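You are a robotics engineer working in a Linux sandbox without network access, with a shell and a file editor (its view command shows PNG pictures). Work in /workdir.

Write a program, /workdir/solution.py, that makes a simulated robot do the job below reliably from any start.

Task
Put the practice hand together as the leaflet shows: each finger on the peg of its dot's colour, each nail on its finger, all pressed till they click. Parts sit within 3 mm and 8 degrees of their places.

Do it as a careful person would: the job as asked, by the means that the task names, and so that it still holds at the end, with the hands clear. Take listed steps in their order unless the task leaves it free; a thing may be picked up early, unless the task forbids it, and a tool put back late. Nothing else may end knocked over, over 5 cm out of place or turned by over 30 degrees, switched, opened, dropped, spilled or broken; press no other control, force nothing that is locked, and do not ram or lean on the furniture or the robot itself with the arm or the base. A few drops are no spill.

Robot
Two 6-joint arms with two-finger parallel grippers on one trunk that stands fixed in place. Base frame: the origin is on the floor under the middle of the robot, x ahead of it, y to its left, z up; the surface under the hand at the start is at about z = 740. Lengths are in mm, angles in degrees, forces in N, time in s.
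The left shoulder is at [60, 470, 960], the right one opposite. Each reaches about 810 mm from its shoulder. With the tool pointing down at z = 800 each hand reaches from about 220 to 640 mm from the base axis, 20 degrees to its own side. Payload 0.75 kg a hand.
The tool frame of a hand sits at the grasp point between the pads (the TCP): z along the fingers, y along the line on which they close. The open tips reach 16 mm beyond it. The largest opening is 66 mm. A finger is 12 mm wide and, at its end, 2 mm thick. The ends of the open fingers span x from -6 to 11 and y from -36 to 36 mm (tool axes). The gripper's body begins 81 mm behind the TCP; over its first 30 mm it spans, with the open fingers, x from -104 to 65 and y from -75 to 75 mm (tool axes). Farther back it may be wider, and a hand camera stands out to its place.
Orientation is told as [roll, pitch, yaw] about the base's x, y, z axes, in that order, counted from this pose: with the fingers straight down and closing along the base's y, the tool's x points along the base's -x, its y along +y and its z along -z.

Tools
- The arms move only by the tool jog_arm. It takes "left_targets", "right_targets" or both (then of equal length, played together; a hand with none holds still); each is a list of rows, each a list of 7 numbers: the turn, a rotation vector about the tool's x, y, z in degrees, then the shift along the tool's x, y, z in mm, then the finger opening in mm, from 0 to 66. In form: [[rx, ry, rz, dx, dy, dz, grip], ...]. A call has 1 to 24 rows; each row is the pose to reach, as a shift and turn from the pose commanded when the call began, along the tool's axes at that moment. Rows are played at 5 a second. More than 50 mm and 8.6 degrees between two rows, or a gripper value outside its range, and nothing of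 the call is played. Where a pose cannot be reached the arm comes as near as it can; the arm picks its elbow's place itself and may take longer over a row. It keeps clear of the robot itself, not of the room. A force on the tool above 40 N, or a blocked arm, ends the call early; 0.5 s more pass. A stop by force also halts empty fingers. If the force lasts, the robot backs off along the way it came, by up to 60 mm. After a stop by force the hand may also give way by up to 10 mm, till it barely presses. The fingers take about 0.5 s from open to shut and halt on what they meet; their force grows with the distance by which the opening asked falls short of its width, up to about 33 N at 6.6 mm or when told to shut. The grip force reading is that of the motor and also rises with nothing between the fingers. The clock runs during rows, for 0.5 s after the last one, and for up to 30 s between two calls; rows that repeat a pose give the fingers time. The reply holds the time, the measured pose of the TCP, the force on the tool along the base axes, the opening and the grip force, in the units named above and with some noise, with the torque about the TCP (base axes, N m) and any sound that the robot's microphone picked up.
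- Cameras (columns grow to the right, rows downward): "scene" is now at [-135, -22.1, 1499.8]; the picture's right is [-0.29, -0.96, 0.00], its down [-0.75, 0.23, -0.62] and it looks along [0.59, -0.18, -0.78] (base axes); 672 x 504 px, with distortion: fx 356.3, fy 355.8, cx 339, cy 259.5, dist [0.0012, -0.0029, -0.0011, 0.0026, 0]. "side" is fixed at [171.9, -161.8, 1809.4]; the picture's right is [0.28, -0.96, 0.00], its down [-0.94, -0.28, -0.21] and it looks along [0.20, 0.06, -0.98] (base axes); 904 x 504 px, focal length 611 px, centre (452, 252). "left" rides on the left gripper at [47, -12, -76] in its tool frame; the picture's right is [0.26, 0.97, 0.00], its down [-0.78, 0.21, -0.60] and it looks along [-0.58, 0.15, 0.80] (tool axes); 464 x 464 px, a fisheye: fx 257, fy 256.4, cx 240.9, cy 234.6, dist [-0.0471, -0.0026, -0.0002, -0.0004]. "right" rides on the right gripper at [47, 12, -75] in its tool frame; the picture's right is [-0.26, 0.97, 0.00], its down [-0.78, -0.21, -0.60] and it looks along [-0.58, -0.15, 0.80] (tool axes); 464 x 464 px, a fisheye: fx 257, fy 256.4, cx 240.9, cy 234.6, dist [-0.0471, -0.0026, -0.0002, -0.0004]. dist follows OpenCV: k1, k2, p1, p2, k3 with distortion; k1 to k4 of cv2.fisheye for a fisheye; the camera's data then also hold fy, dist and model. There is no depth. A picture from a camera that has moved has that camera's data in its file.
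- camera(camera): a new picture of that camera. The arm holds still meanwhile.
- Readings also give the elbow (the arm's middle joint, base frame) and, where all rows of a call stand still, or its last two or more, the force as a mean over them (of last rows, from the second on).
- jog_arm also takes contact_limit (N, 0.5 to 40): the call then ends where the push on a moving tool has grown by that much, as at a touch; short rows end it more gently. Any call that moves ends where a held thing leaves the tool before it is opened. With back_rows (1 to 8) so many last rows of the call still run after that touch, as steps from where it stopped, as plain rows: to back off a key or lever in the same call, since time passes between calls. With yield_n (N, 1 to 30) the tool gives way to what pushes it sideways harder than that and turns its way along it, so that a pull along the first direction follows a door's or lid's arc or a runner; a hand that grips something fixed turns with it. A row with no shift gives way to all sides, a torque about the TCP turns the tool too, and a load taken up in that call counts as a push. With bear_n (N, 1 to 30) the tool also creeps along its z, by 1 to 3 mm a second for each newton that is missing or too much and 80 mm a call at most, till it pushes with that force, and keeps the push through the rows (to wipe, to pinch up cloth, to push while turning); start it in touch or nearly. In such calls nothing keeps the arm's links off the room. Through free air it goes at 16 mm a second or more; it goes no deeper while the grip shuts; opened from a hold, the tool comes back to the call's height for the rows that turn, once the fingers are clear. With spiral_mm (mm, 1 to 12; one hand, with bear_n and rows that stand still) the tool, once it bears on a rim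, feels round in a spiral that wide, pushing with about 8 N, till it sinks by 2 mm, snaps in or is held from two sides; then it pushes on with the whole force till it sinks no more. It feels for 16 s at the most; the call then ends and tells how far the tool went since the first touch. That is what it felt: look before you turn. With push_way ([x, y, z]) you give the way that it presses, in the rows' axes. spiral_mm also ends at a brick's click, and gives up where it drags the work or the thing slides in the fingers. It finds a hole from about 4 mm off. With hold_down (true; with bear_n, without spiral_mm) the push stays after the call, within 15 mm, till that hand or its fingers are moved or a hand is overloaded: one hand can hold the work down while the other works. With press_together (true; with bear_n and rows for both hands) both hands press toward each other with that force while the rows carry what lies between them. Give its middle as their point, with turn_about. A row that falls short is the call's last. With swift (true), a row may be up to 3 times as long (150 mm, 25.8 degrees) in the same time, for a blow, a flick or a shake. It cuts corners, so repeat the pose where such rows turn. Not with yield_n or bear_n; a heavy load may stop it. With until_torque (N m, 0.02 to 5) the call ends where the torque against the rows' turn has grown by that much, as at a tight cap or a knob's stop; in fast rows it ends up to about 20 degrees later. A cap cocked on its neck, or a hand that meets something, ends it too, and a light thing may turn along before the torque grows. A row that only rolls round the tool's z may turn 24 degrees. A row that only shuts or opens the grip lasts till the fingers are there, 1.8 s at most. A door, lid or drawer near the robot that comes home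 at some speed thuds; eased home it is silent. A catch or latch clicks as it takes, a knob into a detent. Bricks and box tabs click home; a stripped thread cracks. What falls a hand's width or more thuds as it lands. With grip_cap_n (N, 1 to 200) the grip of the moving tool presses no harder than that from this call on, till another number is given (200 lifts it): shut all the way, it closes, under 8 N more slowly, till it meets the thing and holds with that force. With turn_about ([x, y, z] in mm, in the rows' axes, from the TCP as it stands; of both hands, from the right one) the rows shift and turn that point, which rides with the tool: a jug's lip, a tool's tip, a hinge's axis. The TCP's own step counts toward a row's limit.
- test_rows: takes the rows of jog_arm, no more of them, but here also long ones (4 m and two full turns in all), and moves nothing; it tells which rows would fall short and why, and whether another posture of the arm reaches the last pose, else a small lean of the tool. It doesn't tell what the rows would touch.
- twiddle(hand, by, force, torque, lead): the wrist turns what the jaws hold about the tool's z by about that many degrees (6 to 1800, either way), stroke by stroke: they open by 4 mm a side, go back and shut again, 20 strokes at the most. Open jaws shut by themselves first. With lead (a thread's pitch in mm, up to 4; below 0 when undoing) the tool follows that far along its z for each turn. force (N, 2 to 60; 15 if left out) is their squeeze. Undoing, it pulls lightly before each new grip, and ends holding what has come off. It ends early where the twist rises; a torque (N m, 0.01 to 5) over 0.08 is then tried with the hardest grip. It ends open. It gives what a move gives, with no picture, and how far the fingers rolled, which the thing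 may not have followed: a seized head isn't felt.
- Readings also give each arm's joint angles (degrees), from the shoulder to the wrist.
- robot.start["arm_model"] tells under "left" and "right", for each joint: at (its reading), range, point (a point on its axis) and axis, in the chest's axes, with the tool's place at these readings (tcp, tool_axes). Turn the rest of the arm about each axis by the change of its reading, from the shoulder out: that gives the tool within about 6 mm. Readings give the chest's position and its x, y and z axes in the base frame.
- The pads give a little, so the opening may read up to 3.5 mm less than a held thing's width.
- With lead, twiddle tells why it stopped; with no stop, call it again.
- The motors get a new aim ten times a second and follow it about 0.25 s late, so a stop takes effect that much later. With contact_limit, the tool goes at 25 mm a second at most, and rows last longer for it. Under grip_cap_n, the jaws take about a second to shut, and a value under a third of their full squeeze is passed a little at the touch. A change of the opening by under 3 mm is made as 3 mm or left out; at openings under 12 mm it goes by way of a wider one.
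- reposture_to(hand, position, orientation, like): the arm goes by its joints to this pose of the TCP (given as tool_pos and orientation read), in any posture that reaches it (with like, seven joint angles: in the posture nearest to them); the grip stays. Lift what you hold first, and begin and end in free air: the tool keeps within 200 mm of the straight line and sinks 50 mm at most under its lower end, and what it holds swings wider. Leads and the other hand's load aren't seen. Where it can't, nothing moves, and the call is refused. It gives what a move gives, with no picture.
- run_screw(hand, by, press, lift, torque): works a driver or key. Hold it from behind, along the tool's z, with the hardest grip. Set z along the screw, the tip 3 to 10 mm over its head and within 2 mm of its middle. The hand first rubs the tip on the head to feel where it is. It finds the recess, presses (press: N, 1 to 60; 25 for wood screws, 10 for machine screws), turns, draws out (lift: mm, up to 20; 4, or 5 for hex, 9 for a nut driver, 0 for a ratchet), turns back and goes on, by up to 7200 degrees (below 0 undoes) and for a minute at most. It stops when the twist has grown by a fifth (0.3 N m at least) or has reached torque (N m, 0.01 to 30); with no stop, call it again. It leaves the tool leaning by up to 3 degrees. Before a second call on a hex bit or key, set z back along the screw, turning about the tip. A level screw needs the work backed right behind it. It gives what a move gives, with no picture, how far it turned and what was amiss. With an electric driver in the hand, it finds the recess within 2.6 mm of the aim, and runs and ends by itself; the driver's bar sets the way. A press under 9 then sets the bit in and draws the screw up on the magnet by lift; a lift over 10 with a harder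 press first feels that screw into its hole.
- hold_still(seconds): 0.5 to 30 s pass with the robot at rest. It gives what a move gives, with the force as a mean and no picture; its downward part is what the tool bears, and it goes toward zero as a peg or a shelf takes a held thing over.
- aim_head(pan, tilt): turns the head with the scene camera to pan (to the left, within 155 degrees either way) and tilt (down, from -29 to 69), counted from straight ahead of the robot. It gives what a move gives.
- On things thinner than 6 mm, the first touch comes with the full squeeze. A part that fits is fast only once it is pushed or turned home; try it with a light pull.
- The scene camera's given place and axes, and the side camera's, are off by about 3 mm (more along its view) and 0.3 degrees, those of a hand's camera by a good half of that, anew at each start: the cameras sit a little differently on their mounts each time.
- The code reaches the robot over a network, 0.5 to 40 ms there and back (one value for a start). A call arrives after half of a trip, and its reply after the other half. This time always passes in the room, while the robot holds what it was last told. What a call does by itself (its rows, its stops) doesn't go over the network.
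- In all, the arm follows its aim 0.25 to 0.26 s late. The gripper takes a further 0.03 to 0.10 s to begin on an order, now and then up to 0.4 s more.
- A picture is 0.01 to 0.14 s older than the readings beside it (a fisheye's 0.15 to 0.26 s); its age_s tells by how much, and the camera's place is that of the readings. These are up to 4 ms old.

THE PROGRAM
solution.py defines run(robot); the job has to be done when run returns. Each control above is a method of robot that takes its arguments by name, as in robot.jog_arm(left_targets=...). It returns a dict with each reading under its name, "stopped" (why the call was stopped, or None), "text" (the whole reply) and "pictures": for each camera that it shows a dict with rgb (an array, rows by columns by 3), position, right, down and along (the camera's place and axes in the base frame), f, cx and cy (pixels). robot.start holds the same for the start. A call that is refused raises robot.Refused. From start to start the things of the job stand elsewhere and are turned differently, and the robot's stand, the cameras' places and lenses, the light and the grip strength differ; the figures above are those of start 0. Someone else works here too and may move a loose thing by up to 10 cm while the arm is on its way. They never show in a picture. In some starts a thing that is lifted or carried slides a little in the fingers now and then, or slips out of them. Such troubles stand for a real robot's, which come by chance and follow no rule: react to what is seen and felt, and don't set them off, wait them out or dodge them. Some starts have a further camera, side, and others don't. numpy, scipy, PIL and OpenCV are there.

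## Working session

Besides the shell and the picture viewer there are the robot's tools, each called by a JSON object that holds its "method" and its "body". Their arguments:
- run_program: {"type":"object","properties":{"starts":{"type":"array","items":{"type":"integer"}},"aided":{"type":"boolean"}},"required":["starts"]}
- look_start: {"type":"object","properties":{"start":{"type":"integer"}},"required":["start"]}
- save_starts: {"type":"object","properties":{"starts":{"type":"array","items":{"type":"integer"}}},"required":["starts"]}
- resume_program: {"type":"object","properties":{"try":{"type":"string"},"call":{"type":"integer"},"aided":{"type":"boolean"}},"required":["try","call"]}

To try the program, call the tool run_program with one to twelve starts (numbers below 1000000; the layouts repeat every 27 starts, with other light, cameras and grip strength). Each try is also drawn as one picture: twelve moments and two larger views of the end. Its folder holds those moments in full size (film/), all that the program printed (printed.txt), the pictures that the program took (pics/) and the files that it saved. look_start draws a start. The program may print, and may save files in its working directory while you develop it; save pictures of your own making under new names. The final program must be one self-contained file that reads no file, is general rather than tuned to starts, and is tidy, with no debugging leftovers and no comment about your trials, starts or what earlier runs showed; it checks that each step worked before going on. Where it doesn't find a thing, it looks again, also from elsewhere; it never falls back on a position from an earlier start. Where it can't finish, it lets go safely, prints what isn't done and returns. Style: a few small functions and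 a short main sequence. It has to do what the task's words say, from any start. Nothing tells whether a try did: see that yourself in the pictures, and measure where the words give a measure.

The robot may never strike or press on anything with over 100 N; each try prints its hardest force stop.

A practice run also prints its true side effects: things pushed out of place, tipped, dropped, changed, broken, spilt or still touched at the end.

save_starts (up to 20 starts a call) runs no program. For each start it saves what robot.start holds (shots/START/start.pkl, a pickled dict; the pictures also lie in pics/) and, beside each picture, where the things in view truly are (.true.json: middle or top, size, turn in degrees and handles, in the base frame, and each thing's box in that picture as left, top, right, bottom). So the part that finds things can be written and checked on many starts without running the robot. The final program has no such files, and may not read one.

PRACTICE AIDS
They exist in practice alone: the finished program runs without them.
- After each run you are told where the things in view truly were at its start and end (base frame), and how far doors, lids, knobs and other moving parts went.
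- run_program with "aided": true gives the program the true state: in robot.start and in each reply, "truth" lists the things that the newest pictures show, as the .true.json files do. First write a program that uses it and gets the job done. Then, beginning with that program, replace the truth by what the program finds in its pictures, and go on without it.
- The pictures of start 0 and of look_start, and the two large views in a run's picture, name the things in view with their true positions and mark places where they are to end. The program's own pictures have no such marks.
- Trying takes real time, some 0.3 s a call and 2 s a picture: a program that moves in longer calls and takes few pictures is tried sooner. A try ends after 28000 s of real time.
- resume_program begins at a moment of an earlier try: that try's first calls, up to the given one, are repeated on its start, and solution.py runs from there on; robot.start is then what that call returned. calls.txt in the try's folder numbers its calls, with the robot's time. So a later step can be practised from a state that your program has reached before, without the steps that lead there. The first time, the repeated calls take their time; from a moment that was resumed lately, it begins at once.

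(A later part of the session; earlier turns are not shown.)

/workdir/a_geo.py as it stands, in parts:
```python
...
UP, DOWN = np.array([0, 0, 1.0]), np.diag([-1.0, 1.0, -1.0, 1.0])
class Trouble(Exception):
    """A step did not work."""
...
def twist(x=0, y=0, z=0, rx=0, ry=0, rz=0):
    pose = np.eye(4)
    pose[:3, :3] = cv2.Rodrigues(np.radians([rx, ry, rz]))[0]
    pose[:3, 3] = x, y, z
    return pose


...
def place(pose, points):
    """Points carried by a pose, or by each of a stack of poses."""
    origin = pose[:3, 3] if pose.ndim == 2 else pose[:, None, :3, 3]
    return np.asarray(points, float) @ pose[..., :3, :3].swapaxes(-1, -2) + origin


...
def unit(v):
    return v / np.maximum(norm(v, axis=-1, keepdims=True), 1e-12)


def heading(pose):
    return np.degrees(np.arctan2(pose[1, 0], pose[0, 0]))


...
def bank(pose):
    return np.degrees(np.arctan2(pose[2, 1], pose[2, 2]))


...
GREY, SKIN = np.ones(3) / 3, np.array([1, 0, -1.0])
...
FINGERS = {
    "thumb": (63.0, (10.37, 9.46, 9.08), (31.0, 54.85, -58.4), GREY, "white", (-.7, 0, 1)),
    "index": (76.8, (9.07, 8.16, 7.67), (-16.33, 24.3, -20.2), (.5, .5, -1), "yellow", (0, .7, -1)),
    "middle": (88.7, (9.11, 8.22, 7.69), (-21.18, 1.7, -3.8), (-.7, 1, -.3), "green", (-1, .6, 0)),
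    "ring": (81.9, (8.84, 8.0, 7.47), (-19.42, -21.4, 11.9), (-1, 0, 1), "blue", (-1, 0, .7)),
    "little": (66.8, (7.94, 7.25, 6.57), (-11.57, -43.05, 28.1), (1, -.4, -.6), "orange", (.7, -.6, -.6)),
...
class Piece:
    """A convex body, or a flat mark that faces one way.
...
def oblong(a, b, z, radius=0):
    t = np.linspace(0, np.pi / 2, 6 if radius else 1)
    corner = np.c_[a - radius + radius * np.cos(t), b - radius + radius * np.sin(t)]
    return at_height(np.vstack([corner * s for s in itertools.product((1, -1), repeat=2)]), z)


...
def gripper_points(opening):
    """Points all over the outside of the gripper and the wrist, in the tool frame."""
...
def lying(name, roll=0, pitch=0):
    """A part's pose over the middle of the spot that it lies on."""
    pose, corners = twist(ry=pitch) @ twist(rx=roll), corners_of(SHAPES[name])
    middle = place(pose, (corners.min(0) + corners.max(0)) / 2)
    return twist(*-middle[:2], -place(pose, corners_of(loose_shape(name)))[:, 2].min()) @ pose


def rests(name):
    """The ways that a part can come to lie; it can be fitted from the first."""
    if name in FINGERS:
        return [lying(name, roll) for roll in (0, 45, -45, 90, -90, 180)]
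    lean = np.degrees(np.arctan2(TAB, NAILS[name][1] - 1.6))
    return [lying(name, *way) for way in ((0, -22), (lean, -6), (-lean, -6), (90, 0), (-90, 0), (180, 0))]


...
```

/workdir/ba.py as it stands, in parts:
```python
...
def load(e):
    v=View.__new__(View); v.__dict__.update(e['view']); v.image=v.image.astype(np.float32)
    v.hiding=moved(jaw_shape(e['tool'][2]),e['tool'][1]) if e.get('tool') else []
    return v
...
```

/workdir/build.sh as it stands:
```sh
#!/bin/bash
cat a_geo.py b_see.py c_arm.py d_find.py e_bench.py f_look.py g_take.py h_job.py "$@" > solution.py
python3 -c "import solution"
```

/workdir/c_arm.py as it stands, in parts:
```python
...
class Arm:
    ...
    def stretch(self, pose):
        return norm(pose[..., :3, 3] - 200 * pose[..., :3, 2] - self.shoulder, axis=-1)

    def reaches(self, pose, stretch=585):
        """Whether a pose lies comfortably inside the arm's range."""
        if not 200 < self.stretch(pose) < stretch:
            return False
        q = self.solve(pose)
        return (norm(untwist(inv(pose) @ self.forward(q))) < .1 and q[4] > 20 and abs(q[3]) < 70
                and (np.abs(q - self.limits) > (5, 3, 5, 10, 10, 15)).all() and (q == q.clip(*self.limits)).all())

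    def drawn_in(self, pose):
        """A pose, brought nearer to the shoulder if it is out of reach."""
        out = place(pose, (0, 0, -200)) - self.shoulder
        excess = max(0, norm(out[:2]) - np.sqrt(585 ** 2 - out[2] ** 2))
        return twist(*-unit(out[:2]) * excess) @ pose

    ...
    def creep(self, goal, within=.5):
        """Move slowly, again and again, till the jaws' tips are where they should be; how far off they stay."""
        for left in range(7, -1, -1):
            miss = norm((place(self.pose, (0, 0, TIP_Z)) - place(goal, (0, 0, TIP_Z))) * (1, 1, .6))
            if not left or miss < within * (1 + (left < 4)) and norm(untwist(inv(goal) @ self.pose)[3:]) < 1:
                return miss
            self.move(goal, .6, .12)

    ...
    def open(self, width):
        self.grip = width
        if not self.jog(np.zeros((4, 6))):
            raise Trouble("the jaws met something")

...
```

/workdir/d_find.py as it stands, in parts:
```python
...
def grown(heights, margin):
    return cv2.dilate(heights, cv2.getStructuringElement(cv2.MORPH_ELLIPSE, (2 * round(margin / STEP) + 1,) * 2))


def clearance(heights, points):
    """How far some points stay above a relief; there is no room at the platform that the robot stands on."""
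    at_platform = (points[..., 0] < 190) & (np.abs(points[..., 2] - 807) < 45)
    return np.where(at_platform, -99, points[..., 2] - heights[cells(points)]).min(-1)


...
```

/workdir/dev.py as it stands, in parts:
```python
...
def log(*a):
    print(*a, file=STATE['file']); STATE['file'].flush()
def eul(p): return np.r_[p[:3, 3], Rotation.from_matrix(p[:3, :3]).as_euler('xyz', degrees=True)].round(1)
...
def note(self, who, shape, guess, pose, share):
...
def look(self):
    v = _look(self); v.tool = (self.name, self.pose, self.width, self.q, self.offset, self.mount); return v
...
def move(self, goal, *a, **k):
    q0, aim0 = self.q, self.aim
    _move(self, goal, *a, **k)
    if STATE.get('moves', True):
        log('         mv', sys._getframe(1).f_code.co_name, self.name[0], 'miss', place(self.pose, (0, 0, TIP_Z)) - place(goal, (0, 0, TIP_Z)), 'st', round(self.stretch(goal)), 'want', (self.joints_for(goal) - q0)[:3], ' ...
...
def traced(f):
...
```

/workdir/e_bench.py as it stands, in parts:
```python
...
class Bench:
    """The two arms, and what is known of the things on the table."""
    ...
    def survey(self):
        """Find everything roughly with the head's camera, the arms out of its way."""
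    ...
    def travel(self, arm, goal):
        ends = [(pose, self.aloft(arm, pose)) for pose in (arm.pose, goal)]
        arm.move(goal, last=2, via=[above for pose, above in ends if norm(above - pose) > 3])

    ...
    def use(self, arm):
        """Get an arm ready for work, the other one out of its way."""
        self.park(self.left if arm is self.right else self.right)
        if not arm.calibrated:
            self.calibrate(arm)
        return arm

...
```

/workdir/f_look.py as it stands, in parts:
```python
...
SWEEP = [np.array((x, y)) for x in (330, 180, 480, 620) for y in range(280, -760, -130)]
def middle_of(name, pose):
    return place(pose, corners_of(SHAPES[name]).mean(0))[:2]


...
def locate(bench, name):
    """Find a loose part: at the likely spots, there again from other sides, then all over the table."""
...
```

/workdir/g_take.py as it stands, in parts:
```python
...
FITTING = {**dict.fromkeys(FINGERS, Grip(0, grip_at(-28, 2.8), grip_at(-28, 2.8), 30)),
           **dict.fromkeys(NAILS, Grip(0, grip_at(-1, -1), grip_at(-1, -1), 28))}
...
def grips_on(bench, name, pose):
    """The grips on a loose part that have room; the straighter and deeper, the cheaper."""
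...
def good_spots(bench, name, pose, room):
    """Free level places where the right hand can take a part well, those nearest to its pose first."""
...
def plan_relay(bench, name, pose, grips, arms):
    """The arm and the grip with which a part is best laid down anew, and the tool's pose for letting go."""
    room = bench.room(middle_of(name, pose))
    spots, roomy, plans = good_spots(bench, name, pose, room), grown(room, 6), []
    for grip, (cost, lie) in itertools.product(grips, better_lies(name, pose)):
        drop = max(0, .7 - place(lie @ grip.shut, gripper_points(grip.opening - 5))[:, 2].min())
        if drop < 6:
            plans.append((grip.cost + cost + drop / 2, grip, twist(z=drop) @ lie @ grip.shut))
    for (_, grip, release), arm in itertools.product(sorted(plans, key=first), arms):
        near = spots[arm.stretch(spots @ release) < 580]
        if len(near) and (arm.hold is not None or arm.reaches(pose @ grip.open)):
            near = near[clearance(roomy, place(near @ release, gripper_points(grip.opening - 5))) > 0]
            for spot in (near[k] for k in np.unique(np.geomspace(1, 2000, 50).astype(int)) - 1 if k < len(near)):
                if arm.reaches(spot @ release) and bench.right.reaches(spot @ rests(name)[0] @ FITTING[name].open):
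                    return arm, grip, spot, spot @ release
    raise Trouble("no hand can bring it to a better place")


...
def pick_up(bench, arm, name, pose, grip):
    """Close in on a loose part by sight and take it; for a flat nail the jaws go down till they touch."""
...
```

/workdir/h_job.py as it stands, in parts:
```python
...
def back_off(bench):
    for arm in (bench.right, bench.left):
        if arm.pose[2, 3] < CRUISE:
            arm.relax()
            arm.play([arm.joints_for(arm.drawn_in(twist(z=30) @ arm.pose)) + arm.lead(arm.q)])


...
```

```bash
cd /workdir && cat h_job.py dev.py z8.py ev.sh lg.sh
```

```text
# ----------------------------------------------------------- fitting the parts

def sight(bench, name, span=0):
    """Look at the held part and at its seat: the part's shift and turn from there."""
    arm = bench.right
    view = arm.look()
    doubt = (3, .7, 1.5, 1.5, 3, 1) if name in FINGERS else (3, 1, .6, 1, 3, 1)
    pose, share = view.fit(SHAPES[name], arm.pose @ arm.hold, doubt, (10, 6, 4, 3, 2, 2))
    if share < .55:
        raise Trouble("it is not where it was in the jaws")
    arm.hold = inv(arm.pose) @ pose
    view.hiding += moved(SHAPES[name], pose, 3)
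    find_hand(bench, view, span)
    if name in NAILS:
        find_play(bench, view, NAILS[name][0])
    return untwist(inv(bench.seat(name)) @ pose)


def lower_into_place(bench, name):
    """Bring the held part over its seat by sight, then lower it till its peg or tab is well in."""
    arm = bench.right
    hover, steps, inside = (6.5, (4.5, 2.5, 1), 2.6) if name in FINGERS else (9.5, (6, 3.5, 1), 4.2)

    def tool(height):
        return twist(z=height) @ bench.seat(name) @ inv(arm.hold)

    def gap():
        return arm.pose[2, 3] - tool(0)[2, 3]

    bench.travel(arm, arm.drawn_in(tool(42)))
    sight(bench, name, 14)
    arm.move(arm.drawn_in(tool(24)), last=.3)
    sight(bench, name)
    arm.creep(tool(hover + 4), 1)
    sight(bench, name)
    for _ in range(12):
        arm.creep(tool(hover), .4)
        miss = sight(bench, name)
        if norm(miss[:2]) < 1 and abs(miss[5]) < 1:
            for height in steps:
                if gap() < height + 4.5:
                    arm.move(tool(height), .3, .15, touching=True)
            if gap() > inside and name in FINGERS:
                arm.press([6])
            elif gap() > inside:
                arm.feel()
            miss = sight(bench, name)
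            if miss[2] < inside and norm(miss[:2]) < 2.5:
                return
            arm.rise(hover + 1 - miss[2])
    raise Trouble("it does not go into its seat")


def let_go(arm):
    arm.hold = None
    arm.open(arm.width + 8)
    arm.move(twist(z=20) @ arm.pose, .6, .3)


def press_home(bench, name):
    """Press on a part with the tips of the shut jaws."""
    arm = bench.right
    tool = bench.seat(name) @ (grip_at(-ROOT_TO_PEG, 17.5) if name in FINGERS else grip_at(-1, 4))
    arm.open(0)
    if arm.width > 3:
        raise Trouble("the jaws do not shut")
    arm.creep(twist(z=4) @ tool, .8)
    arm.move(tool, .3, .15, touching=True)
    arm.press((8, 14, 20, 26, 32, 38, 52))
    arm.rise(8)


def is_in_place(bench, name):
    """Look down on a part's seat, and note whether the part is there."""
    arm = bench.use(bench.right)
    arm.grip = 50
    over = arm.drawn_in(bench.seat(name) @ grip_at(-25, 40))
    if norm(over[:2, 3] - arm.pose[:2, 3]) > 45:
        bench.travel(arm, over)
    else:
        arm.move(over)
    view = arm.look()
    jaws = view.hiding
    view.hiding = jaws + moved(SHAPES[name], bench.seat(name), 3)
    find_hand(bench, view, 6)
    if name in NAILS:
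        find_play(bench, view, NAILS[name][0])
    view.hiding = jaws + [piece for nail in bench.mounted if nail in NAILS and nail != name
                          for piece in moved(SHAPES[nail], bench.seat(nail), 3)]
    pose, share = view.fit(SHAPES[name], bench.seat(name), (2, 2, 1, 1, 1, 3))
    miss = untwist(inv(bench.seat(name)) @ pose)
    colour, point = (FINGERS[name][4], DOT) if name in FINGERS else (name, NAIL_TOP)
    if share < .55 or norm(miss[:3] * (1, 1, .7)) > 2.8 or norm(miss[3:]) > 7 or not view.shows(colour, place(pose, point)):
        bench.mounted.pop(name, None)
        return False
    bench.mounted[name] = inv(bench.base) @ bench.seat(name)
    if name in FINGERS:
        find_play(bench, view, name)
    return True


def click_home(bench, name, due):
    """Press till the clicks that are due have been heard: this part first, then any that may have come loose."""
    under = [NAILS[name][0]] if name in NAILS else []
    for part in [name, *under, *(other for other in bench.mounted if other not in (name, *under))]:
        if bench.link.clicks < due and is_in_place(bench, part):
            press_home(bench, part)
    return bench.link.clicks >= due


# ----------------------------------------------------------------- the job

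def back_off(bench):
    for arm in (bench.right, bench.left):
        if arm.pose[2, 3] < CRUISE:
            arm.relax()
            arm.play([arm.joints_for(arm.drawn_in(twist(z=30) @ arm.pose)) + arm.lead(arm.q)])


def is_well_held(arm, name):
    if arm.hold is None:
        return False
    off = untwist(arm.hold @ FITTING[name].shut)
    return norm(off[:3] / ((8, 8, 5) if name in FINGERS else (5, 5, 3))) < 1 and norm(off[3:]) < 10


def put_on(bench, name, due, regrip):
    if regrip or not is_well_held(bench.right, name):
        empty_hands(bench, name)
        fetch(bench, name)
    bench.last_seen[name] = middle_of(name, bench.seat(name))
    lower_into_place(bench, name)
    let_go(bench.right)
    if bench.link.clicks < due:
        press_home(bench, name)


def assemble(bench, name):
    """Fetch a part, fit it and press it home; after any trouble look afresh and try again."""
    due = bench.link.clicks + 1
    for attempt in range(8):
        try:
            bench.attempt = attempt
            if attempt:
                back_off(bench)
            if attempt or name in FINGERS:
                bench.survey()
            may_be_there = (attempt or name in bench.mounted) and bench.right.hold is None and bench.left.hold is None
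            if not (may_be_there and is_in_place(bench, name)):
                put_on(bench, name, due, regrip=attempt % 2 == 0)
                if not is_in_place(bench, name):
                    raise Trouble("it did not stay in its seat")
            return click_home(bench, name, due)
        except Trouble as trouble:
            print("%s: %s" % (name, trouble))
            if isinstance(trouble, Slip):
                bench.last_seen[name] = trouble.where
    return False


def clear_away(bench, name):
    """Lay down what is held and take both hands clear; whether that worked."""
    for _ in range(3):
        try:
            back_off(bench)
            empty_hands(bench, name)
            bench.park(bench.right)
            bench.park(bench.left)
            return True
        except Trouble as trouble:
            print("clearing away: %s" % trouble)
    return False


def run(robot):
    bench, undone = Bench(robot), list(SHAPES)
    for name in 2 * undone:
        if name in undone and (name in FINGERS or NAILS[name][0] in bench.mounted):
            if assemble(bench, name):
                undone.remove(name)
            elif not clear_away(bench, name):
                break
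    clear_away(bench, name)
    print("not done: " + ", ".join(undone) if undone else "all ten parts are in place and have clicked")


import pickle, time, sys, traceback
np.set_printoptions(precision=2, suppress=True, linewidth=200)
LOG = []; STATE = dict(bench=None, calls=0, t0=time.time())
def overlay(view, items, s=2):
    im = cv2.resize(np.clip(view.image, 0, 255).astype(np.uint8)[..., ::-1], None, fx=s, fy=s, interpolation=cv2.INTER_CUBIC)
    for pixels in items:
        for u in pixels:
            cv2.circle(im, tuple(int(v) for v in ((u + .5) * s - .5) * 16), 12, (0, 255, 255), -1, cv2.LINE_AA, 4)
    return np.ascontiguousarray(im[::-1, ::-1]) if view.fisheye else im
def log(*a):
    print(*a, file=STATE['file']); STATE['file'].flush()
def eul(p): return np.r_[p[:3, 3], Rotation.from_matrix(p[:3, :3]).as_euler('xyz', degrees=True)].round(1)
def shape_name(shape):
    return 'base' if shape[0] is BASE[0] else next((n for n, s in SHAPES.items() if s is shape), 'other')
_fit = View.fit
def fit(self, shape, guess, doubt, reaches=(6, 4, 3, 2, 2)):
    pose, share = _fit(self, shape, guess, doubt, reaches)
    who = sys._getframe(1).f_code.co_name
    if who in ('weigh', 'read_dot'): return pose, share
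    note(self, who, shape, guess, pose, share)
    return pose, share
def note(self, who, shape, guess, pose, share):
    if not hasattr(self, 'number'):
        self.number = len(LOG); self.marks = []
        LOG.append(dict(tag=who, view={k: v for k, v in self.__dict__.items() if k not in ('hiding', 'marks', 'image')}, fits=[], mounted=dict(STATE['bench'].mounted) if STATE['bench'] else {}, tool=getattr(self, 'tool', None)))
        LOG[-1]['view']['image'] = np.clip(self.image.round(), 0, 255).astype(np.uint8)
    e = LOG[self.number]
    e['fits'].append((who, shape_name(shape), guess, pose, share))
    px = self.outline(shape, pose)[1]
    if share > .3: self.marks.append(px)
    cv2.imwrite(f"ov_{self.number:03d}_{e['tag']}.jpg", overlay(self, self.marks))
    log(f'   [{self.number}] {who} {shape_name(shape)} {share:.2f} n{len(px)}', untwist(inv(guess) @ pose))
View.fit = fit
_read_dot = read_dot
def read_dot(bench, view, spot):
    name, pose = _read_dot(bench, view, spot)
    if name: note(view, 'read_dot', SHAPES[name], pose, pose, .99)
    return name, pose
_look_at = Bench.look_at
def look_at(self, spot, *a):
    v = _look_at(self, spot, *a); log('  look_at', spot, v.tool[0]); note(v, 'look', [Piece([oblong(3, 3, 0)], GREY)], twist(*spot, TABLE), twist(*spot, TABLE), .5); STATE['view'] = v; return v
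Bench.look_at = look_at
_examine = examine
def examine(bench, name, fits, *a):
    log('   fits', [(round(f[0]), round(bank(f[2] @ f[1]))) for f in sorted(fits, key=first)[::-1][:4]])
    r = _examine(bench, name, fits, *a)
    if r is not None: note(STATE['view'], 'examine', loose_shape(name), r, r, STATE['view'].agreement(loose_shape(name), r).mean())
    return r
_look = Arm.look
def look(self):
    v = _look(self); v.tool = (self.name, self.pose, self.width, self.q, self.offset, self.mount); return v
Arm.look = look
_rect = rectangle
def rectangle(*a):
    r = _rect(*a); log('   rectangle', a[1], round(r[0], 2), untwist(r[1])); return r
_move = Arm.move
def move(self, goal, *a, **k):
    q0, aim0 = self.q, self.aim
    _move(self, goal, *a, **k)
    if STATE.get('moves', True):
        log('         mv', sys._getframe(1).f_code.co_name, self.name[0], 'miss', place(self.pose, (0, 0, TIP_Z)) - place(goal, (0, 0, TIP_Z)), 'st', round(self.stretch(goal)), 'want', (self.joints_for(goal) - q0)[:3], 'short', (self.joints_for(goal) - self.q), 'trim', self.trim, 'slack', self.slack)
Arm.move = move
_call = Link.call
def call(self, control, **kw):
    r = _call(self, control, **kw)
    STATE['calls'] += 1; STATE['clock'] = r.get('clock', STATE.get('clock'))
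    if r.get('truth'): STATE['truth'] = r['truth']
    f = sys._getframe(1); chain = []
    while f and len(chain) < 5: chain.append(f.f_code.co_name); f = f.f_back
    extra = [l for l in r['text'].split('\n') if not l.startswith(('left_', 'right_', 'chest', 'head ', 'clock', 'right joints', 'left joints', 'stops so')) and l.strip() and 'picture' not in l]
    if extra and control != 'camera' or 'heard' in r['text'] or 'press' in chain or 'feel' in chain:
        n = 'left' if 'left_targets' in kw else 'right'
        log('      ', STATE['calls'], [c for c in chain if c not in ('jog', 'play', 'g')][:2], r.get(n + '_tool_pos'), 'F', r.get(n + '_force'), 'w', r.get(n + '_gripper_width'), [e[:100] for e in extra] or '')
    return r
Link.call = call
_sight = sight
def sight(*a):
    r = _sight(*a); log('      miss', r, 'hold', untwist(inv(a[0].right.hold) @ DOWN @ twist(-PAD_X, 0, -TIP_Z))); return r
_terr = Trouble.__init__
def terr(self, *a): _terr(self, *a); log('TROUBLE', *a, 'call', STATE['calls'])
Trouble.__init__ = terr
def traced(f):
    def g(*a, **k):
        names = [x for x in a if isinstance(x, str)] + [x.name for x in a if isinstance(x, Arm)]
        b = STATE['bench']
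        log(f.__name__, *names, 'call', STATE['calls'], 'clock', STATE.get('clock'), 'real', round(time.time() - STATE['t0']))
        if f.__name__ == 'assemble' and not STATE.get('resumed'): checkpoint(a[1])
        r = f(*a, **k)
        if f.__name__ == 'plan_relay': log('   plan', r[0].name, 'cost %.1f' % r[1].cost, 'tool', eul(a[2] @ r[1].open @ DOWN), 'open', r[1].opening, 'release', eul(r[3] @ DOWN), 'lie', eul(r[3] @ inv(r[1].shut)))
        if f.__name__ in ('locate', 'examine'): log('   at', r if r is None else eul(r), [(t['centre'], t['yaw'], t['tilt']) for t in STATE.get('truth', []) if a[1] in t['name']])
        if f.__name__ == 'take_hold': log('   width', a[0].width, 'off', untwist(a[0].hold @ a[2].shut))
        if f.__name__ == 'is_in_place':
            log('   ->', r, 'clicks', b.link.clicks, 'of', len(b.mounted), [(t['name'], t['centre'], t['yaw'], t['tilt']) for t in STATE.get('truth', []) if a[1] in t['name'] or 'base' in t['name']])
        return r
    g.__name__ = f.__name__
    return g
def checkpoint(name):
    import os
    if os.path.exists(f'state_{name}.pkl'): name += '2'
    b = STATE['bench']
    d = {k: v for k, v in b.__dict__.items() if k not in ('link', 'right', 'left')} | dict(overview=None)
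    arms = {n: {k: v for k, v in getattr(b, n).__dict__.items() if k not in ('link', 'reply')} for n in ('right', 'left')}
    pickle.dump((d, arms, STATE['calls'], b.link.clicks), open(f'state_{name}.pkl', 'wb'))
def revive(robot, path):
    d, arms, STATE['calls'], clicks = pickle.load(open(path, 'rb'))
    b = Bench.__new__(Bench); b.__dict__.update(d); b.link = Link(robot); b.link.clicks = clicks
    for n, s in arms.items():
        A = Arm.__new__(Arm); A.__dict__.update(s); A.link = b.link; A.reply = robot.start; setattr(b, n, A)
        if 'lead' in s: del A.lead; A.trim, A.slack = np.zeros(6), np.array([.13, .1, .03, .13, .2, .13]); A.hold = None; A.read(robot.start); A.relax()
    if not hasattr(b, 'random'): b.random, b.attempt, b.overview, b.last_seen, b.loose = np.random.default_rng(0), 0, None, {}, []
    STATE['bench'] = b
    return b
for _n in 'locate examine take_hold pick_up plan_relay fetch take_from_holder lower_into_place let_go press_home is_in_place assemble put_down clear_away'.split():
    if _n in globals(): globals()[_n] = traced(globals()[_n])
Bench.calibrate = traced(Bench.calibrate)
_init = Bench.__init__
def init(self, robot):
    _init(self, robot); STATE['bench'] = self
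Bench.__init__ = init
_run = run
def run(robot):
    STATE['file'] = open('log.txt', 'w')
    try:
        (main if 'main' in globals() else _run)(robot)
    except BaseException:
        log(traceback.format_exc()); raise
    finally:
        pickle.dump(LOG, open('log.pkl', 'wb'))
def drop(bench, name, goal, rng, spread):
    arm = bench.right
    bench.travel(arm, goal)
    arm.hold = None
    arm.grip = arm.width + 4
    arm.jog([[rng.normal() * 3, 0, 0, rng.normal() * spread, rng.normal() * spread, 0]])
    arm.relax()
    bench.last_seen[name] = goal[:2, 3]
def refetch(bench, name):
    for attempt in range(3):
        try:
            bench.attempt = attempt
            back_off(bench); bench.survey(); empty_hands(bench, name)
            fetch(bench, name)
            arm = bench.right
            arm.move(arm.drawn_in(twist(z=30) @ arm.pose))
            pose, share = arm.look().fit(SHAPES[name], arm.pose @ arm.hold, (3, 1, 1.5, 1.5, 3, 1), (10, 6, 4, 3, 2, 2))
            arm.hold = inv(arm.pose) @ pose
            log('RESULT', name, 'attempt', attempt, 'share', round(share, 2), untwist(arm.hold @ FITTING[name].shut), is_well_held(arm, name))
            return True
        except Trouble as t:
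            if isinstance(t, Slip): bench.last_seen[name] = t.where
    log('RESULT', name, 'FAILED')
    return False
def main(robot):
    del SWEEP[2:]
    bench = Bench(robot); bench.survey(); arm = bench.right
    rng = np.random.default_rng(int(robot.start['right_tool_pos'][0] * 10))
    name = list(FINGERS)[rng.integers(5)]
    if not refetch(bench, name): return
    for k in range(3):
        spots = good_spots(bench, 'thumb', twist(rng.uniform(280, 450), rng.uniform(-600, 0), rz=rng.uniform(-60, 60)), bench.room())
        roll = rng.choice([-1, 1]) * rng.uniform(50, 85)
        spot = next(s for s in spots if arm.reaches(s @ twist(z=75) @ twist(rx=roll) @ FITTING[name].open))
        log('DROP', name, spot[:3, 3])
        drop(bench, name, spot @ twist(z=75) @ twist(rx=roll) @ FITTING[name].open, rng, 8)
        if not refetch(bench, name): break
#!/bin/bash
for d in "$@"; do echo == $d; grep -E "^DROP|^RESULT|TROUBLE|   plan |   at |   width|Traceback|Error|-> |force" $d/log.txt | uniq | python3 -c "
import sys,re
for l in sys.stdin:
    l=l.rstrip(); n=[float(x) for x in re.findall(r'-?\d+\.?\d*(?:e[-+]\d+)?',l)]
    if l.startswith('   at [') : print('  at %.0f,%.0f,%.0f bank %.0f pitch %.0f yaw %.0f'%tuple(n[:6]), '| true tilt %.0f'%n[-1] if len(n)>6 else '', end='')
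    elif l.startswith('   plan'): print(' | %s c%.1f tool %.0f,%.0f open %.0f rel %.0f,%.0f lie %.0f,%.0f z%.1f bank %.0f'%(l.split()[1][0],n[0],n[4],n[5],n[7],n[11],n[12],n[14],n[15],n[16],n[17]), end='')
    elif l.startswith('   width'): print(' | w %.1f'%n[0])
    else: print(l[:130])
"; done
#!/bin/bash
# usage: lg.sh rundir from-part [to-part]
awk -v a="assemble $2 " -v b="assemble ${3:-zzz} " 'index($0,a)==1{p=1} index($0,b)==1{p=0} p' $1/log.txt | cut -c1-${W:-150}
```

```bash
cd /workdir && ./ev.sh runs/042_start1003 runs/042_start1007 | cut -c1-170; python3 -c "
import pickle
s=pickle.load(open('shots/0/start.pkl','rb'));print(s['arm_model']['right']['range'])"; grep -n -E "^(put_down|pick_up|locate|plan_relay)" runs/042_start1003/log.txt | head -30
```

```text
== runs/042_start1003
  at 254,-137,739 bank 0 pitch 0 yaw -68 | true tilt 0 | r c2.4 tool -8,15 open 30 rel 0,15 lie 298,-38 z740.0 bank 0 | w 17.5
  at 300,-38,740 bank 0 pitch 0 yaw 33 | true tilt 0 | w 17.2
RESULT middle attempt 0 share 0.96 [ 0.61  0.06  0.02  0.4  -0.22  0.5 ] True
DROP middle [ 380. -360.  740.]
  at 404,-364,749 bank 90 pitch 0 yaw 24 | true tilt 90 | r c0.0 tool 0,0 open 30 rel -48,0 lie 416,-373 z749.5 bank 42 | w 15.0
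  at 412,-371,740 bank 0 pitch 0 yaw 31 | true tilt 0 | w 17.2
RESULT middle attempt 0 share 0.98 [ 0.17  0.1   0.34  0.57 -0.49  0.24] True
DROP middle [ 400. -440.  740.]
  at 395,-360,740 bank 0 pitch 0 yaw 44 | true tilt 0 | w 17.2
RESULT middle attempt 0 share 0.94 [ 0.15  0.14  0.06  0.79 -0.72 -0.16] True
DROP middle [280. -60. 740.]
  at 342,-189,776 bank -174 pitch -8 yaw 22 | true tilt 176 | r c0.0 tool 0,0 open 30 rel -48,5 lie 287,-64 z760.3 bank 132 | w 15.8
  at 274,-62,758 bank 174 pitch -2 yaw -95 | true tilt 176 | r c0.0 tool 0,0 open 30 rel -48,2 lie 395,-112 z777.3 bank 132 | w 15.8
  at 402,-123,772 bank 180 pitch 0 yaw 28 | true tilt 176 | r c0.0 tool 0,0 open 30 rel 48,0 lie 328,15 z760.5 bank -132 | w 15.8
  at 318,23,758 bank 180 pitch 0 yaw 51 | true tilt 176 | r c0.0 tool 0,0 open 30 rel 48,0 lie 328,15 z760.5 bank -132 | w 15.8
  at 313,20,760 bank -176 pitch -6 yaw 56 | true tilt 176 | r c0.0 tool 0,0 open 30 rel -48,3 lie 287,-64 z760.2 bank 132 | w 15.8
  at 271,-65,758 bank -180 pitch 0 yaw -95 | true tilt 176 | r c0.0 tool 0,0 open 30 rel 48,0 lie 285,-28 z760.5 bank 132 | w 15.8
TROUBLE it does not come to lie well call 270
TROUBLE the base is not where it was call 280
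  at 280,-12,759 bank 174 pitch -3 yaw -154 | true tilt 176 | r c0.2 tool 0,0 open 30 rel -48,2 lie 415,-92 z774.3 bank 132 | w 15.8
  at 426,-114,775 bank -175 pitch -4 yaw 27 | true tilt 176 | r c0.2 tool 0,0 open 30 rel 48,3 lie 362,16 z760.3 bank -132 | w 15.8
  at 358,29,758 bank 180 pitch 0 yaw 31 | true tilt 176 | r c0.3 tool 0,0 open 30 rel -48,-0 lie 328,35 z760.5 bank -132 | w 15.8
TROUBLE the base is not where it was call 347
  at 314,40,759 bank -174 pitch -5 yaw 53 | true tilt 176 | r c0.1 tool 0,0 open 30 rel 48,4 lie 308,35 z760.2 bank -132 | w 15.8
  at 294,45,758 bank 180 pitch 0 yaw 59 | true tilt 176 | r c0.6 tool 0,0 open 30 rel 48,0 lie 308,35 z760.5 bank -132 | w 17.2
  at 307,35,749 bank -90 pitch 0 yaw 59 | true tilt 176 | r c0.3 tool 0,0 open 30 rel 48,0 lie 387,-344 z749.5 bank -42 | w 15.8
TROUBLE it does not come to lie well call 434
  at 377,-334,749 bank -90 pitch 0 yaw 64 | true tilt 176 | r c0.2 tool 0,0 open 30 rel -48,0 lie 387,-344 z749.5 bank -42 | w 15.8
  at 376,-338,749 bank -90 pitch -0 yaw 62 | true tilt 176 | r c0.4 tool 0,0 open 30 rel 48,0 lie 387,-344 z749.5 bank -42 | w 16.0
  at 367,-334,761 bank -178 pitch -6 yaw 65 | true tilt 176 | r c0.3 tool 0,0 open 30 rel -48,4 lie 415,-372 z760.2 bank 132 | w 15.8
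  at 422,-392,760 bank -176 pitch -5 yaw 25 | true tilt 176 | r c0.4 tool 0,0 open 30 rel -48,3 lie 415,-372 z760.2 bank 132 | w 15.8
  at 422,-392,761 bank -175 pitch -6 yaw 20 | true tilt 176 | r c0.5 tool 0,0 open 30 rel -48,4 lie 415,-372 z760.2 bank 132 | w 15.8
  at 422,-392,760 bank -174 pitch -4 yaw 25 | true tilt 176 | r c0.8 tool 0,0 open 30 rel 48,3 lie 422,-384 z760.2 bank -132 | w 15.8
TROUBLE it does not come to lie well call 570
RESULT middle FAILED
== runs/042_start1007
  at 279,-6,740 bank 0 pitch 0 yaw -168 | true tilt 0 | w 17.3
RESULT middle attempt 0 share 0.99 [ 1.87  0.04 -0.46  0.03 -0.73  0.1 ] True
DROP middle [280. -60. 740.]
  at 367,-149,763 bank -90 pitch 0 yaw -17 | true tilt 90 | r c0.0 tool 0,0 open 30 rel 48,0 lie 327,-4 z749.5 bank -42 | w 15.1
  at 324,-8,739 bank 0 pitch 0 yaw 60 | true tilt 0 | w 17.3
RESULT middle attempt 0 share 0.96 [ 0.21  0.11  0.05  0.38 -0.57 -0.08] True
DROP middle [ 280. -520.  740.]
  at 231,-451,749 bank 90 pitch 0 yaw 55 | true tilt 90 | r c4.6 tool 16,15 open 34 rel -49,6 lie 316,-473 z749.4 bank 42 | w 15.8
  at 316,-476,740 bank 0 pitch 0 yaw 26 | true tilt 0 | w 17.3
RESULT middle attempt 0 share 0.95 [ 0.78  0.07  0.1   0.3  -0.64 -0.58] True
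DROP middle [300. -40. 740.]
TROUBLE the base is not where it was call 142
  at 288,-31,758 bank 180 pitch 0 yaw -82 | true tilt 176 | r c0.0 tool 0,0 open 30 rel 48,0 lie 285,-8 z760.5 bank 132 | w 15.8
TROUBLE the base is not where it was call 163
  at 279,3,757 bank 174 pitch -1 yaw -148 | true tilt 176 | r c0.2 tool 0,0 open 30 rel -48,0 lie 376,-98 z773.4 bank 132 | w 15.8
  at 390,-106,772 bank 180 pitch 0 yaw 61 | true tilt 176 | r c0.0 tool 0,0 open 30 rel -48,0 lie 376,-98 z773.5 bank 132 | w 15.7
  at 393,-108,772 bank 180 pitch 0 yaw 58 | true tilt 176 | r c0.0 tool 0,0 open 30 rel -48,0 lie 376,-98 z774.5 bank 132 | w 15.7
  at 390,-108,772 bank 180 pitch 0 yaw 59 | true tilt 176 | r c0.0 tool 0,0 open 30 rel -48,0 lie 376,-98 z773.5 bank 132 | w 15.7
  at 367,-90,763 bank 90 pitch 0 yaw 64 | true tilt 90 | r c0.0 tool 0,0 open 30 rel -48,0 lie 377,-99 z763.5 bank 42 | w 14.9
TROUBLE it does not come to lie well call 267
  at 382,-100,763 bank 90 pitch 0 yaw 61 | true tilt 90 | r c0.3 tool 0,0 open 30 rel -48,0 lie 377,-99 z763.5 bank 42 | w 14.9
  at 372,-97,754 bank 0 pitch 0 yaw 63 | true tilt 0 | w 17.3
RESULT middle attempt 1 share 0.97 [ 1.12  0.06  0.53 -0.02  0.    0.12] True
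[[-175.0, 175.0], [-104.0, 70.0], [0.0, 0.0], [2.0, 178.0], [-175.0, 175.0], [-105.0, 126.0], [-175.0, 175.0]]
12:locate middle call 10 clock 14.2 real 15
41:plan_relay middle call 32 clock 54.1 real 55
43:pick_up middle right call 32 clock 54.1 real 55
56:put_down middle right call 42 clock 74.6 real 73
63:locate middle call 49 clock 91.7 real 91
69:pick_up middle right call 51 clock 95.8 real 96
91:locate middle call 67 clock 122.9 real 126
105:plan_relay middle call 71 clock 131.8 real 136
107:pick_up middle right call 71 clock 131.8 real 136
121:put_down middle right call 81 clock 150.2 real 152
129:locate middle call 89 clock 170.2 real 174
135:pick_up middle right call 91 clock 174.1 real 179
160:locate middle call 112 clock 207.6 real 213
169:pick_up middle right call 116 clock 214.9 real 221
194:locate middle call 134 clock 246.6 real 254
211:plan_relay middle call 140 clock 260.7 real 269
213:pick_up middle right call 140 clock 260.7 real 269
228:put_down middle right call 151 clock 281.0 real 286
234:locate middle call 158 clock 299.1 real 305
248:plan_relay middle call 163 clock 310.5 real 317
250:pick_up middle right call 163 clock 310.5 real 317
262:put_down middle right call 172 clock 329.3 real 333
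268:locate middle call 179 clock 347.2 real 351
282:plan_relay middle call 183 clock 355.3 real 360
284:pick_up middle right call 183 clock 355.3 real 360
299:put_down middle right call 194 clock 376.0 real 378
305:locate middle call 200 clock 390.8 real 392
319:plan_relay middle call 204 clock 398.8 real 401
321:pick_up middle right call 204 clock 398.8 real 401
338:put_down middle right call 217 clock 422.8 real 421
```

```bash
cd /workdir && cat > z9.py <<'EOF'
VAR = dict(roll=48, first=21, steps=((4, 10, 0), (4, 12, 1.5)), way=1)
def better_lies(name, pose):
    now = round(bank(pose) / 90) * 90
    return [(0, lying(name, now + VAR['way'] * VAR['roll']))]
def plan_relay2(bench, name, pose, grips, arms):
    room = bench.room(middle_of(name, pose))
    spots, roomy, plans = good_spots(bench, name, twist(330, -60 if VAR['free'] is None else VAR['free'], rz=heading(pose)), grown(room, 15)), grown(room, 6), []
    for grip, (cost, lie) in itertools.product(grips, better_lies(name, pose)):
        drop = max(0, .7 - place(lie @ grip.shut, gripper_points(VAR['first']))[:, 2].min())
        if drop < 6:
            plans.append((grip.cost + cost + drop / 2, grip, twist(z=drop) @ lie @ grip.shut))
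    for (_, grip, release), arm in itertools.product(sorted(plans, key=first), arms):
        near = spots[arm.stretch(spots @ release) < 580]
        if len(near) and (arm.hold is not None or arm.reaches(pose @ grip.open)):
            near = near[clearance(roomy, place(near @ release, gripper_points(VAR['first']))) > 0]
            for spot in (near[k] for k in np.unique(np.geomspace(1, 2000, 50).astype(int)) - 1 if k < len(near)):
                if arm.reaches(spot @ release) and bench.right.reaches(spot @ rests(name)[0] @ FITTING[name].open):
                    return arm, grip, spot, spot @ release
    raise Trouble("no hand can bring it to a better place")
plan_relay2.__name__ = 'plan_relay'
plan_relay2 = traced(plan_relay2)
def peek(arm, name, tag):
    v = arm.look(); note(v, tag, [Piece([oblong(3, 3, 0)], GREY)], arm.pose, arm.pose, 0)
    log('   PEEK', tag, 'w', arm.width, 'tool', eul(arm.pose @ DOWN), [(t['centre'], t['yaw'], t['tilt']) for t in STATE.get('truth', []) if name in t['name']])
def put_down2(bench, name, arm, grip, spot, release):
    bench.travel(bench.use(arm), twist(z=25) @ release)
    arm.creep(twist(z=5) @ release, 1)
    arm.move(release, .4, .2, touching=True)
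    arm.hold, bench.last_seen[name] = None, spot[:2, 3]
    peek(arm, name, 'held')
    way = unit(-release[2, 1] * release[:2, 1])
    for more, drag, up in VAR['steps']:
        if up: arm.move(twist(z=up) @ arm.pose, .6, .3, touching=True)
        arm.open(arm.width + more)
        peek(arm, name, 'open')
        arm.move(twist(*drag * way) @ arm.pose, .6, .3, touching=True)
        peek(arm, name, 'drag')
    arm.move(arm.drawn_in(arm.pose @ twist(z=-30)), 1, .5)
    peek(arm, name, 'gone')
def main(robot):
    del SWEEP[2:]
    bench = Bench(robot); bench.survey(); arm = bench.right
    rng = np.random.default_rng(int(robot.start['right_tool_pos'][0] * 10))
    name = list(FINGERS)[rng.integers(5)]
    VAR['way'] = rng.choice([-1, 1]); VAR['free'] = -480
    for k in range(8):
        try:
            pose = locate(bench, name)
            arm, grip, spot, release = plan_relay2(bench, name, pose, grips_on(bench, name, pose), (bench.right, bench.left))
            pick_up(bench, arm, name, pose, grip)
            put_down2(bench, name, arm, grip, spot, release)
        except Trouble as t:
            back_off(bench); bench.survey()
            if arm.hold is not None: return
EOF
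./build.sh dev.py z9.py
```

```text
(no output)
```

{"method": "run_program", "body": {"starts": [1003,1007], "aided": true}}

```text
start 1003: the program ran to its end; ended at 424 s after 240 calls; force stops 0; side effects: none; picture: runs/043_start1003/film.png
truly, at the start (base frame, mm): practice thumb middle [284.0, 144.0, 748.0], turned 180.0 degrees; red false nail middle [282.0, -490.0, 768.0], turned -39.0 degrees; practice index finger middle [477.0, 283.0, 748.0], turned -57.0 degrees; pink false nail middle [295.0, -372.0, 768.0], turned -77.0 degrees; practice middle finger middle [235.0, -100.0, 748.0], turned -153.0 degrees; white false nail middle [285.0, -451.0, 768.0], turned -93.0 degrees; practice ring finger middle [422.0, 98.0, 748.0], turned 115.0 degrees; purple false nail middle [276.0, -530.0, 768.0], turned -109.0 degrees; practice little finger middle [435.0, -21.0, 748.0], turned 99.0 degrees; teal false nail middle [291.0, -410.0, 768.0], turned -125.0 degrees; practice hand base middle [420.0, -200.0, 766.0], turned -90.0 degrees; practice hand leaflet middle [696.0, -95.0, 873.0], turned -100.0 degrees; nail holder middle [291.0, -451.0, 755.0], turned -97.0 degrees
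truly, at the end (base frame, mm): practice thumb middle [284.0, 144.0, 748.0], turned 180.0 degrees; red false nail middle [282.0, -490.0, 768.0], turned -39.0 degrees; practice index finger middle [477.0, 283.0, 748.0], turned -57.0 degrees; pink false nail middle [295.0, -372.0, 768.0], turned -77.0 degrees; practice middle finger middle [352.0, -461.0, 748.0], turned -173.0 degrees; white false nail middle [285.0, -451.0, 768.0], turned -93.0 degrees; practice ring finger middle [422.0, 98.0, 748.0], turned 115.0 degrees; purple false nail middle [276.0, -530.0, 768.0], turned -109.0 degrees; practice little finger middle [435.0, -21.0, 748.0], turned 99.0 degrees; teal false nail middle [291.0, -410.0, 768.0], turned -125.0 degrees; nail holder middle [291.0, -451.0, 755.0], turned -97.0 degrees; practice hand base middle [420.0, -200.0, 766.0], turned -90.0 degrees

start 1007: the program ran to its end; ended at 476 s after 265 calls; force stops 0; side effects: none; picture: runs/043_start1007/film.png
truly, at the start (base frame, mm): practice thumb middle [472.0, 9.0, 748.0], turned 18.0 degrees; red false nail middle [332.0, -543.0, 768.0], turned -69.0 degrees; practice index finger middle [350.0, 205.0, 748.0], turned -127.0 degrees; pink false nail middle [403.0, -447.0, 768.0], turned -107.0 degrees; practice middle finger middle [316.0, 6.0, 748.0], turned 106.0 degrees; white false nail middle [355.0, -511.0, 768.0], turned -123.0 degrees; practice ring finger middle [470.0, 158.0, 748.0], turned 132.0 degrees; purple false nail middle [308.0, -575.0, 768.0], turned -139.0 degrees; practice little finger middle [319.0, 80.0, 748.0], turned 115.0 degrees; teal false nail middle [380.0, -479.0, 768.0], turned -155.0 degrees; practice hand base middle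 [420.0, -200.0, 766.0], turned -90.0 degrees
truly, at the end (base frame, mm): practice thumb middle [472.0, 9.0, 748.0], turned 18.0 degrees; red false nail middle [346.0, -549.0, 768.0], turned -75.0 degrees; practice index finger middle [350.0, 205.0, 748.0], turned -127.0 degrees; pink false nail middle [427.0, -464.0, 768.0], turned -113.0 degrees; practice middle finger middle [311.0, -421.0, 748.0], turned -3.0 degrees; white false nail middle [372.0, -520.0, 768.0], turned -130.0 degrees; practice ring finger middle [470.0, 158.0, 748.0], turned 132.0 degrees; purple false nail middle [316.0, -576.0, 768.0], turned -145.0 degrees; practice little finger middle [319.0, 80.0, 748.0], turned 115.0 degrees; teal false nail middle [401.0, -491.0, 768.0], turned -165.0 degrees; nail holder middle [376.0, -524.0, 755.0], turned -134.0 degrees; practice hand base middle [420.0, -200.0, 766.0], turned -90.0 degrees; practice hand leaflet middle [726.0, -163.0, 873.0], turned -92.0 degrees
```

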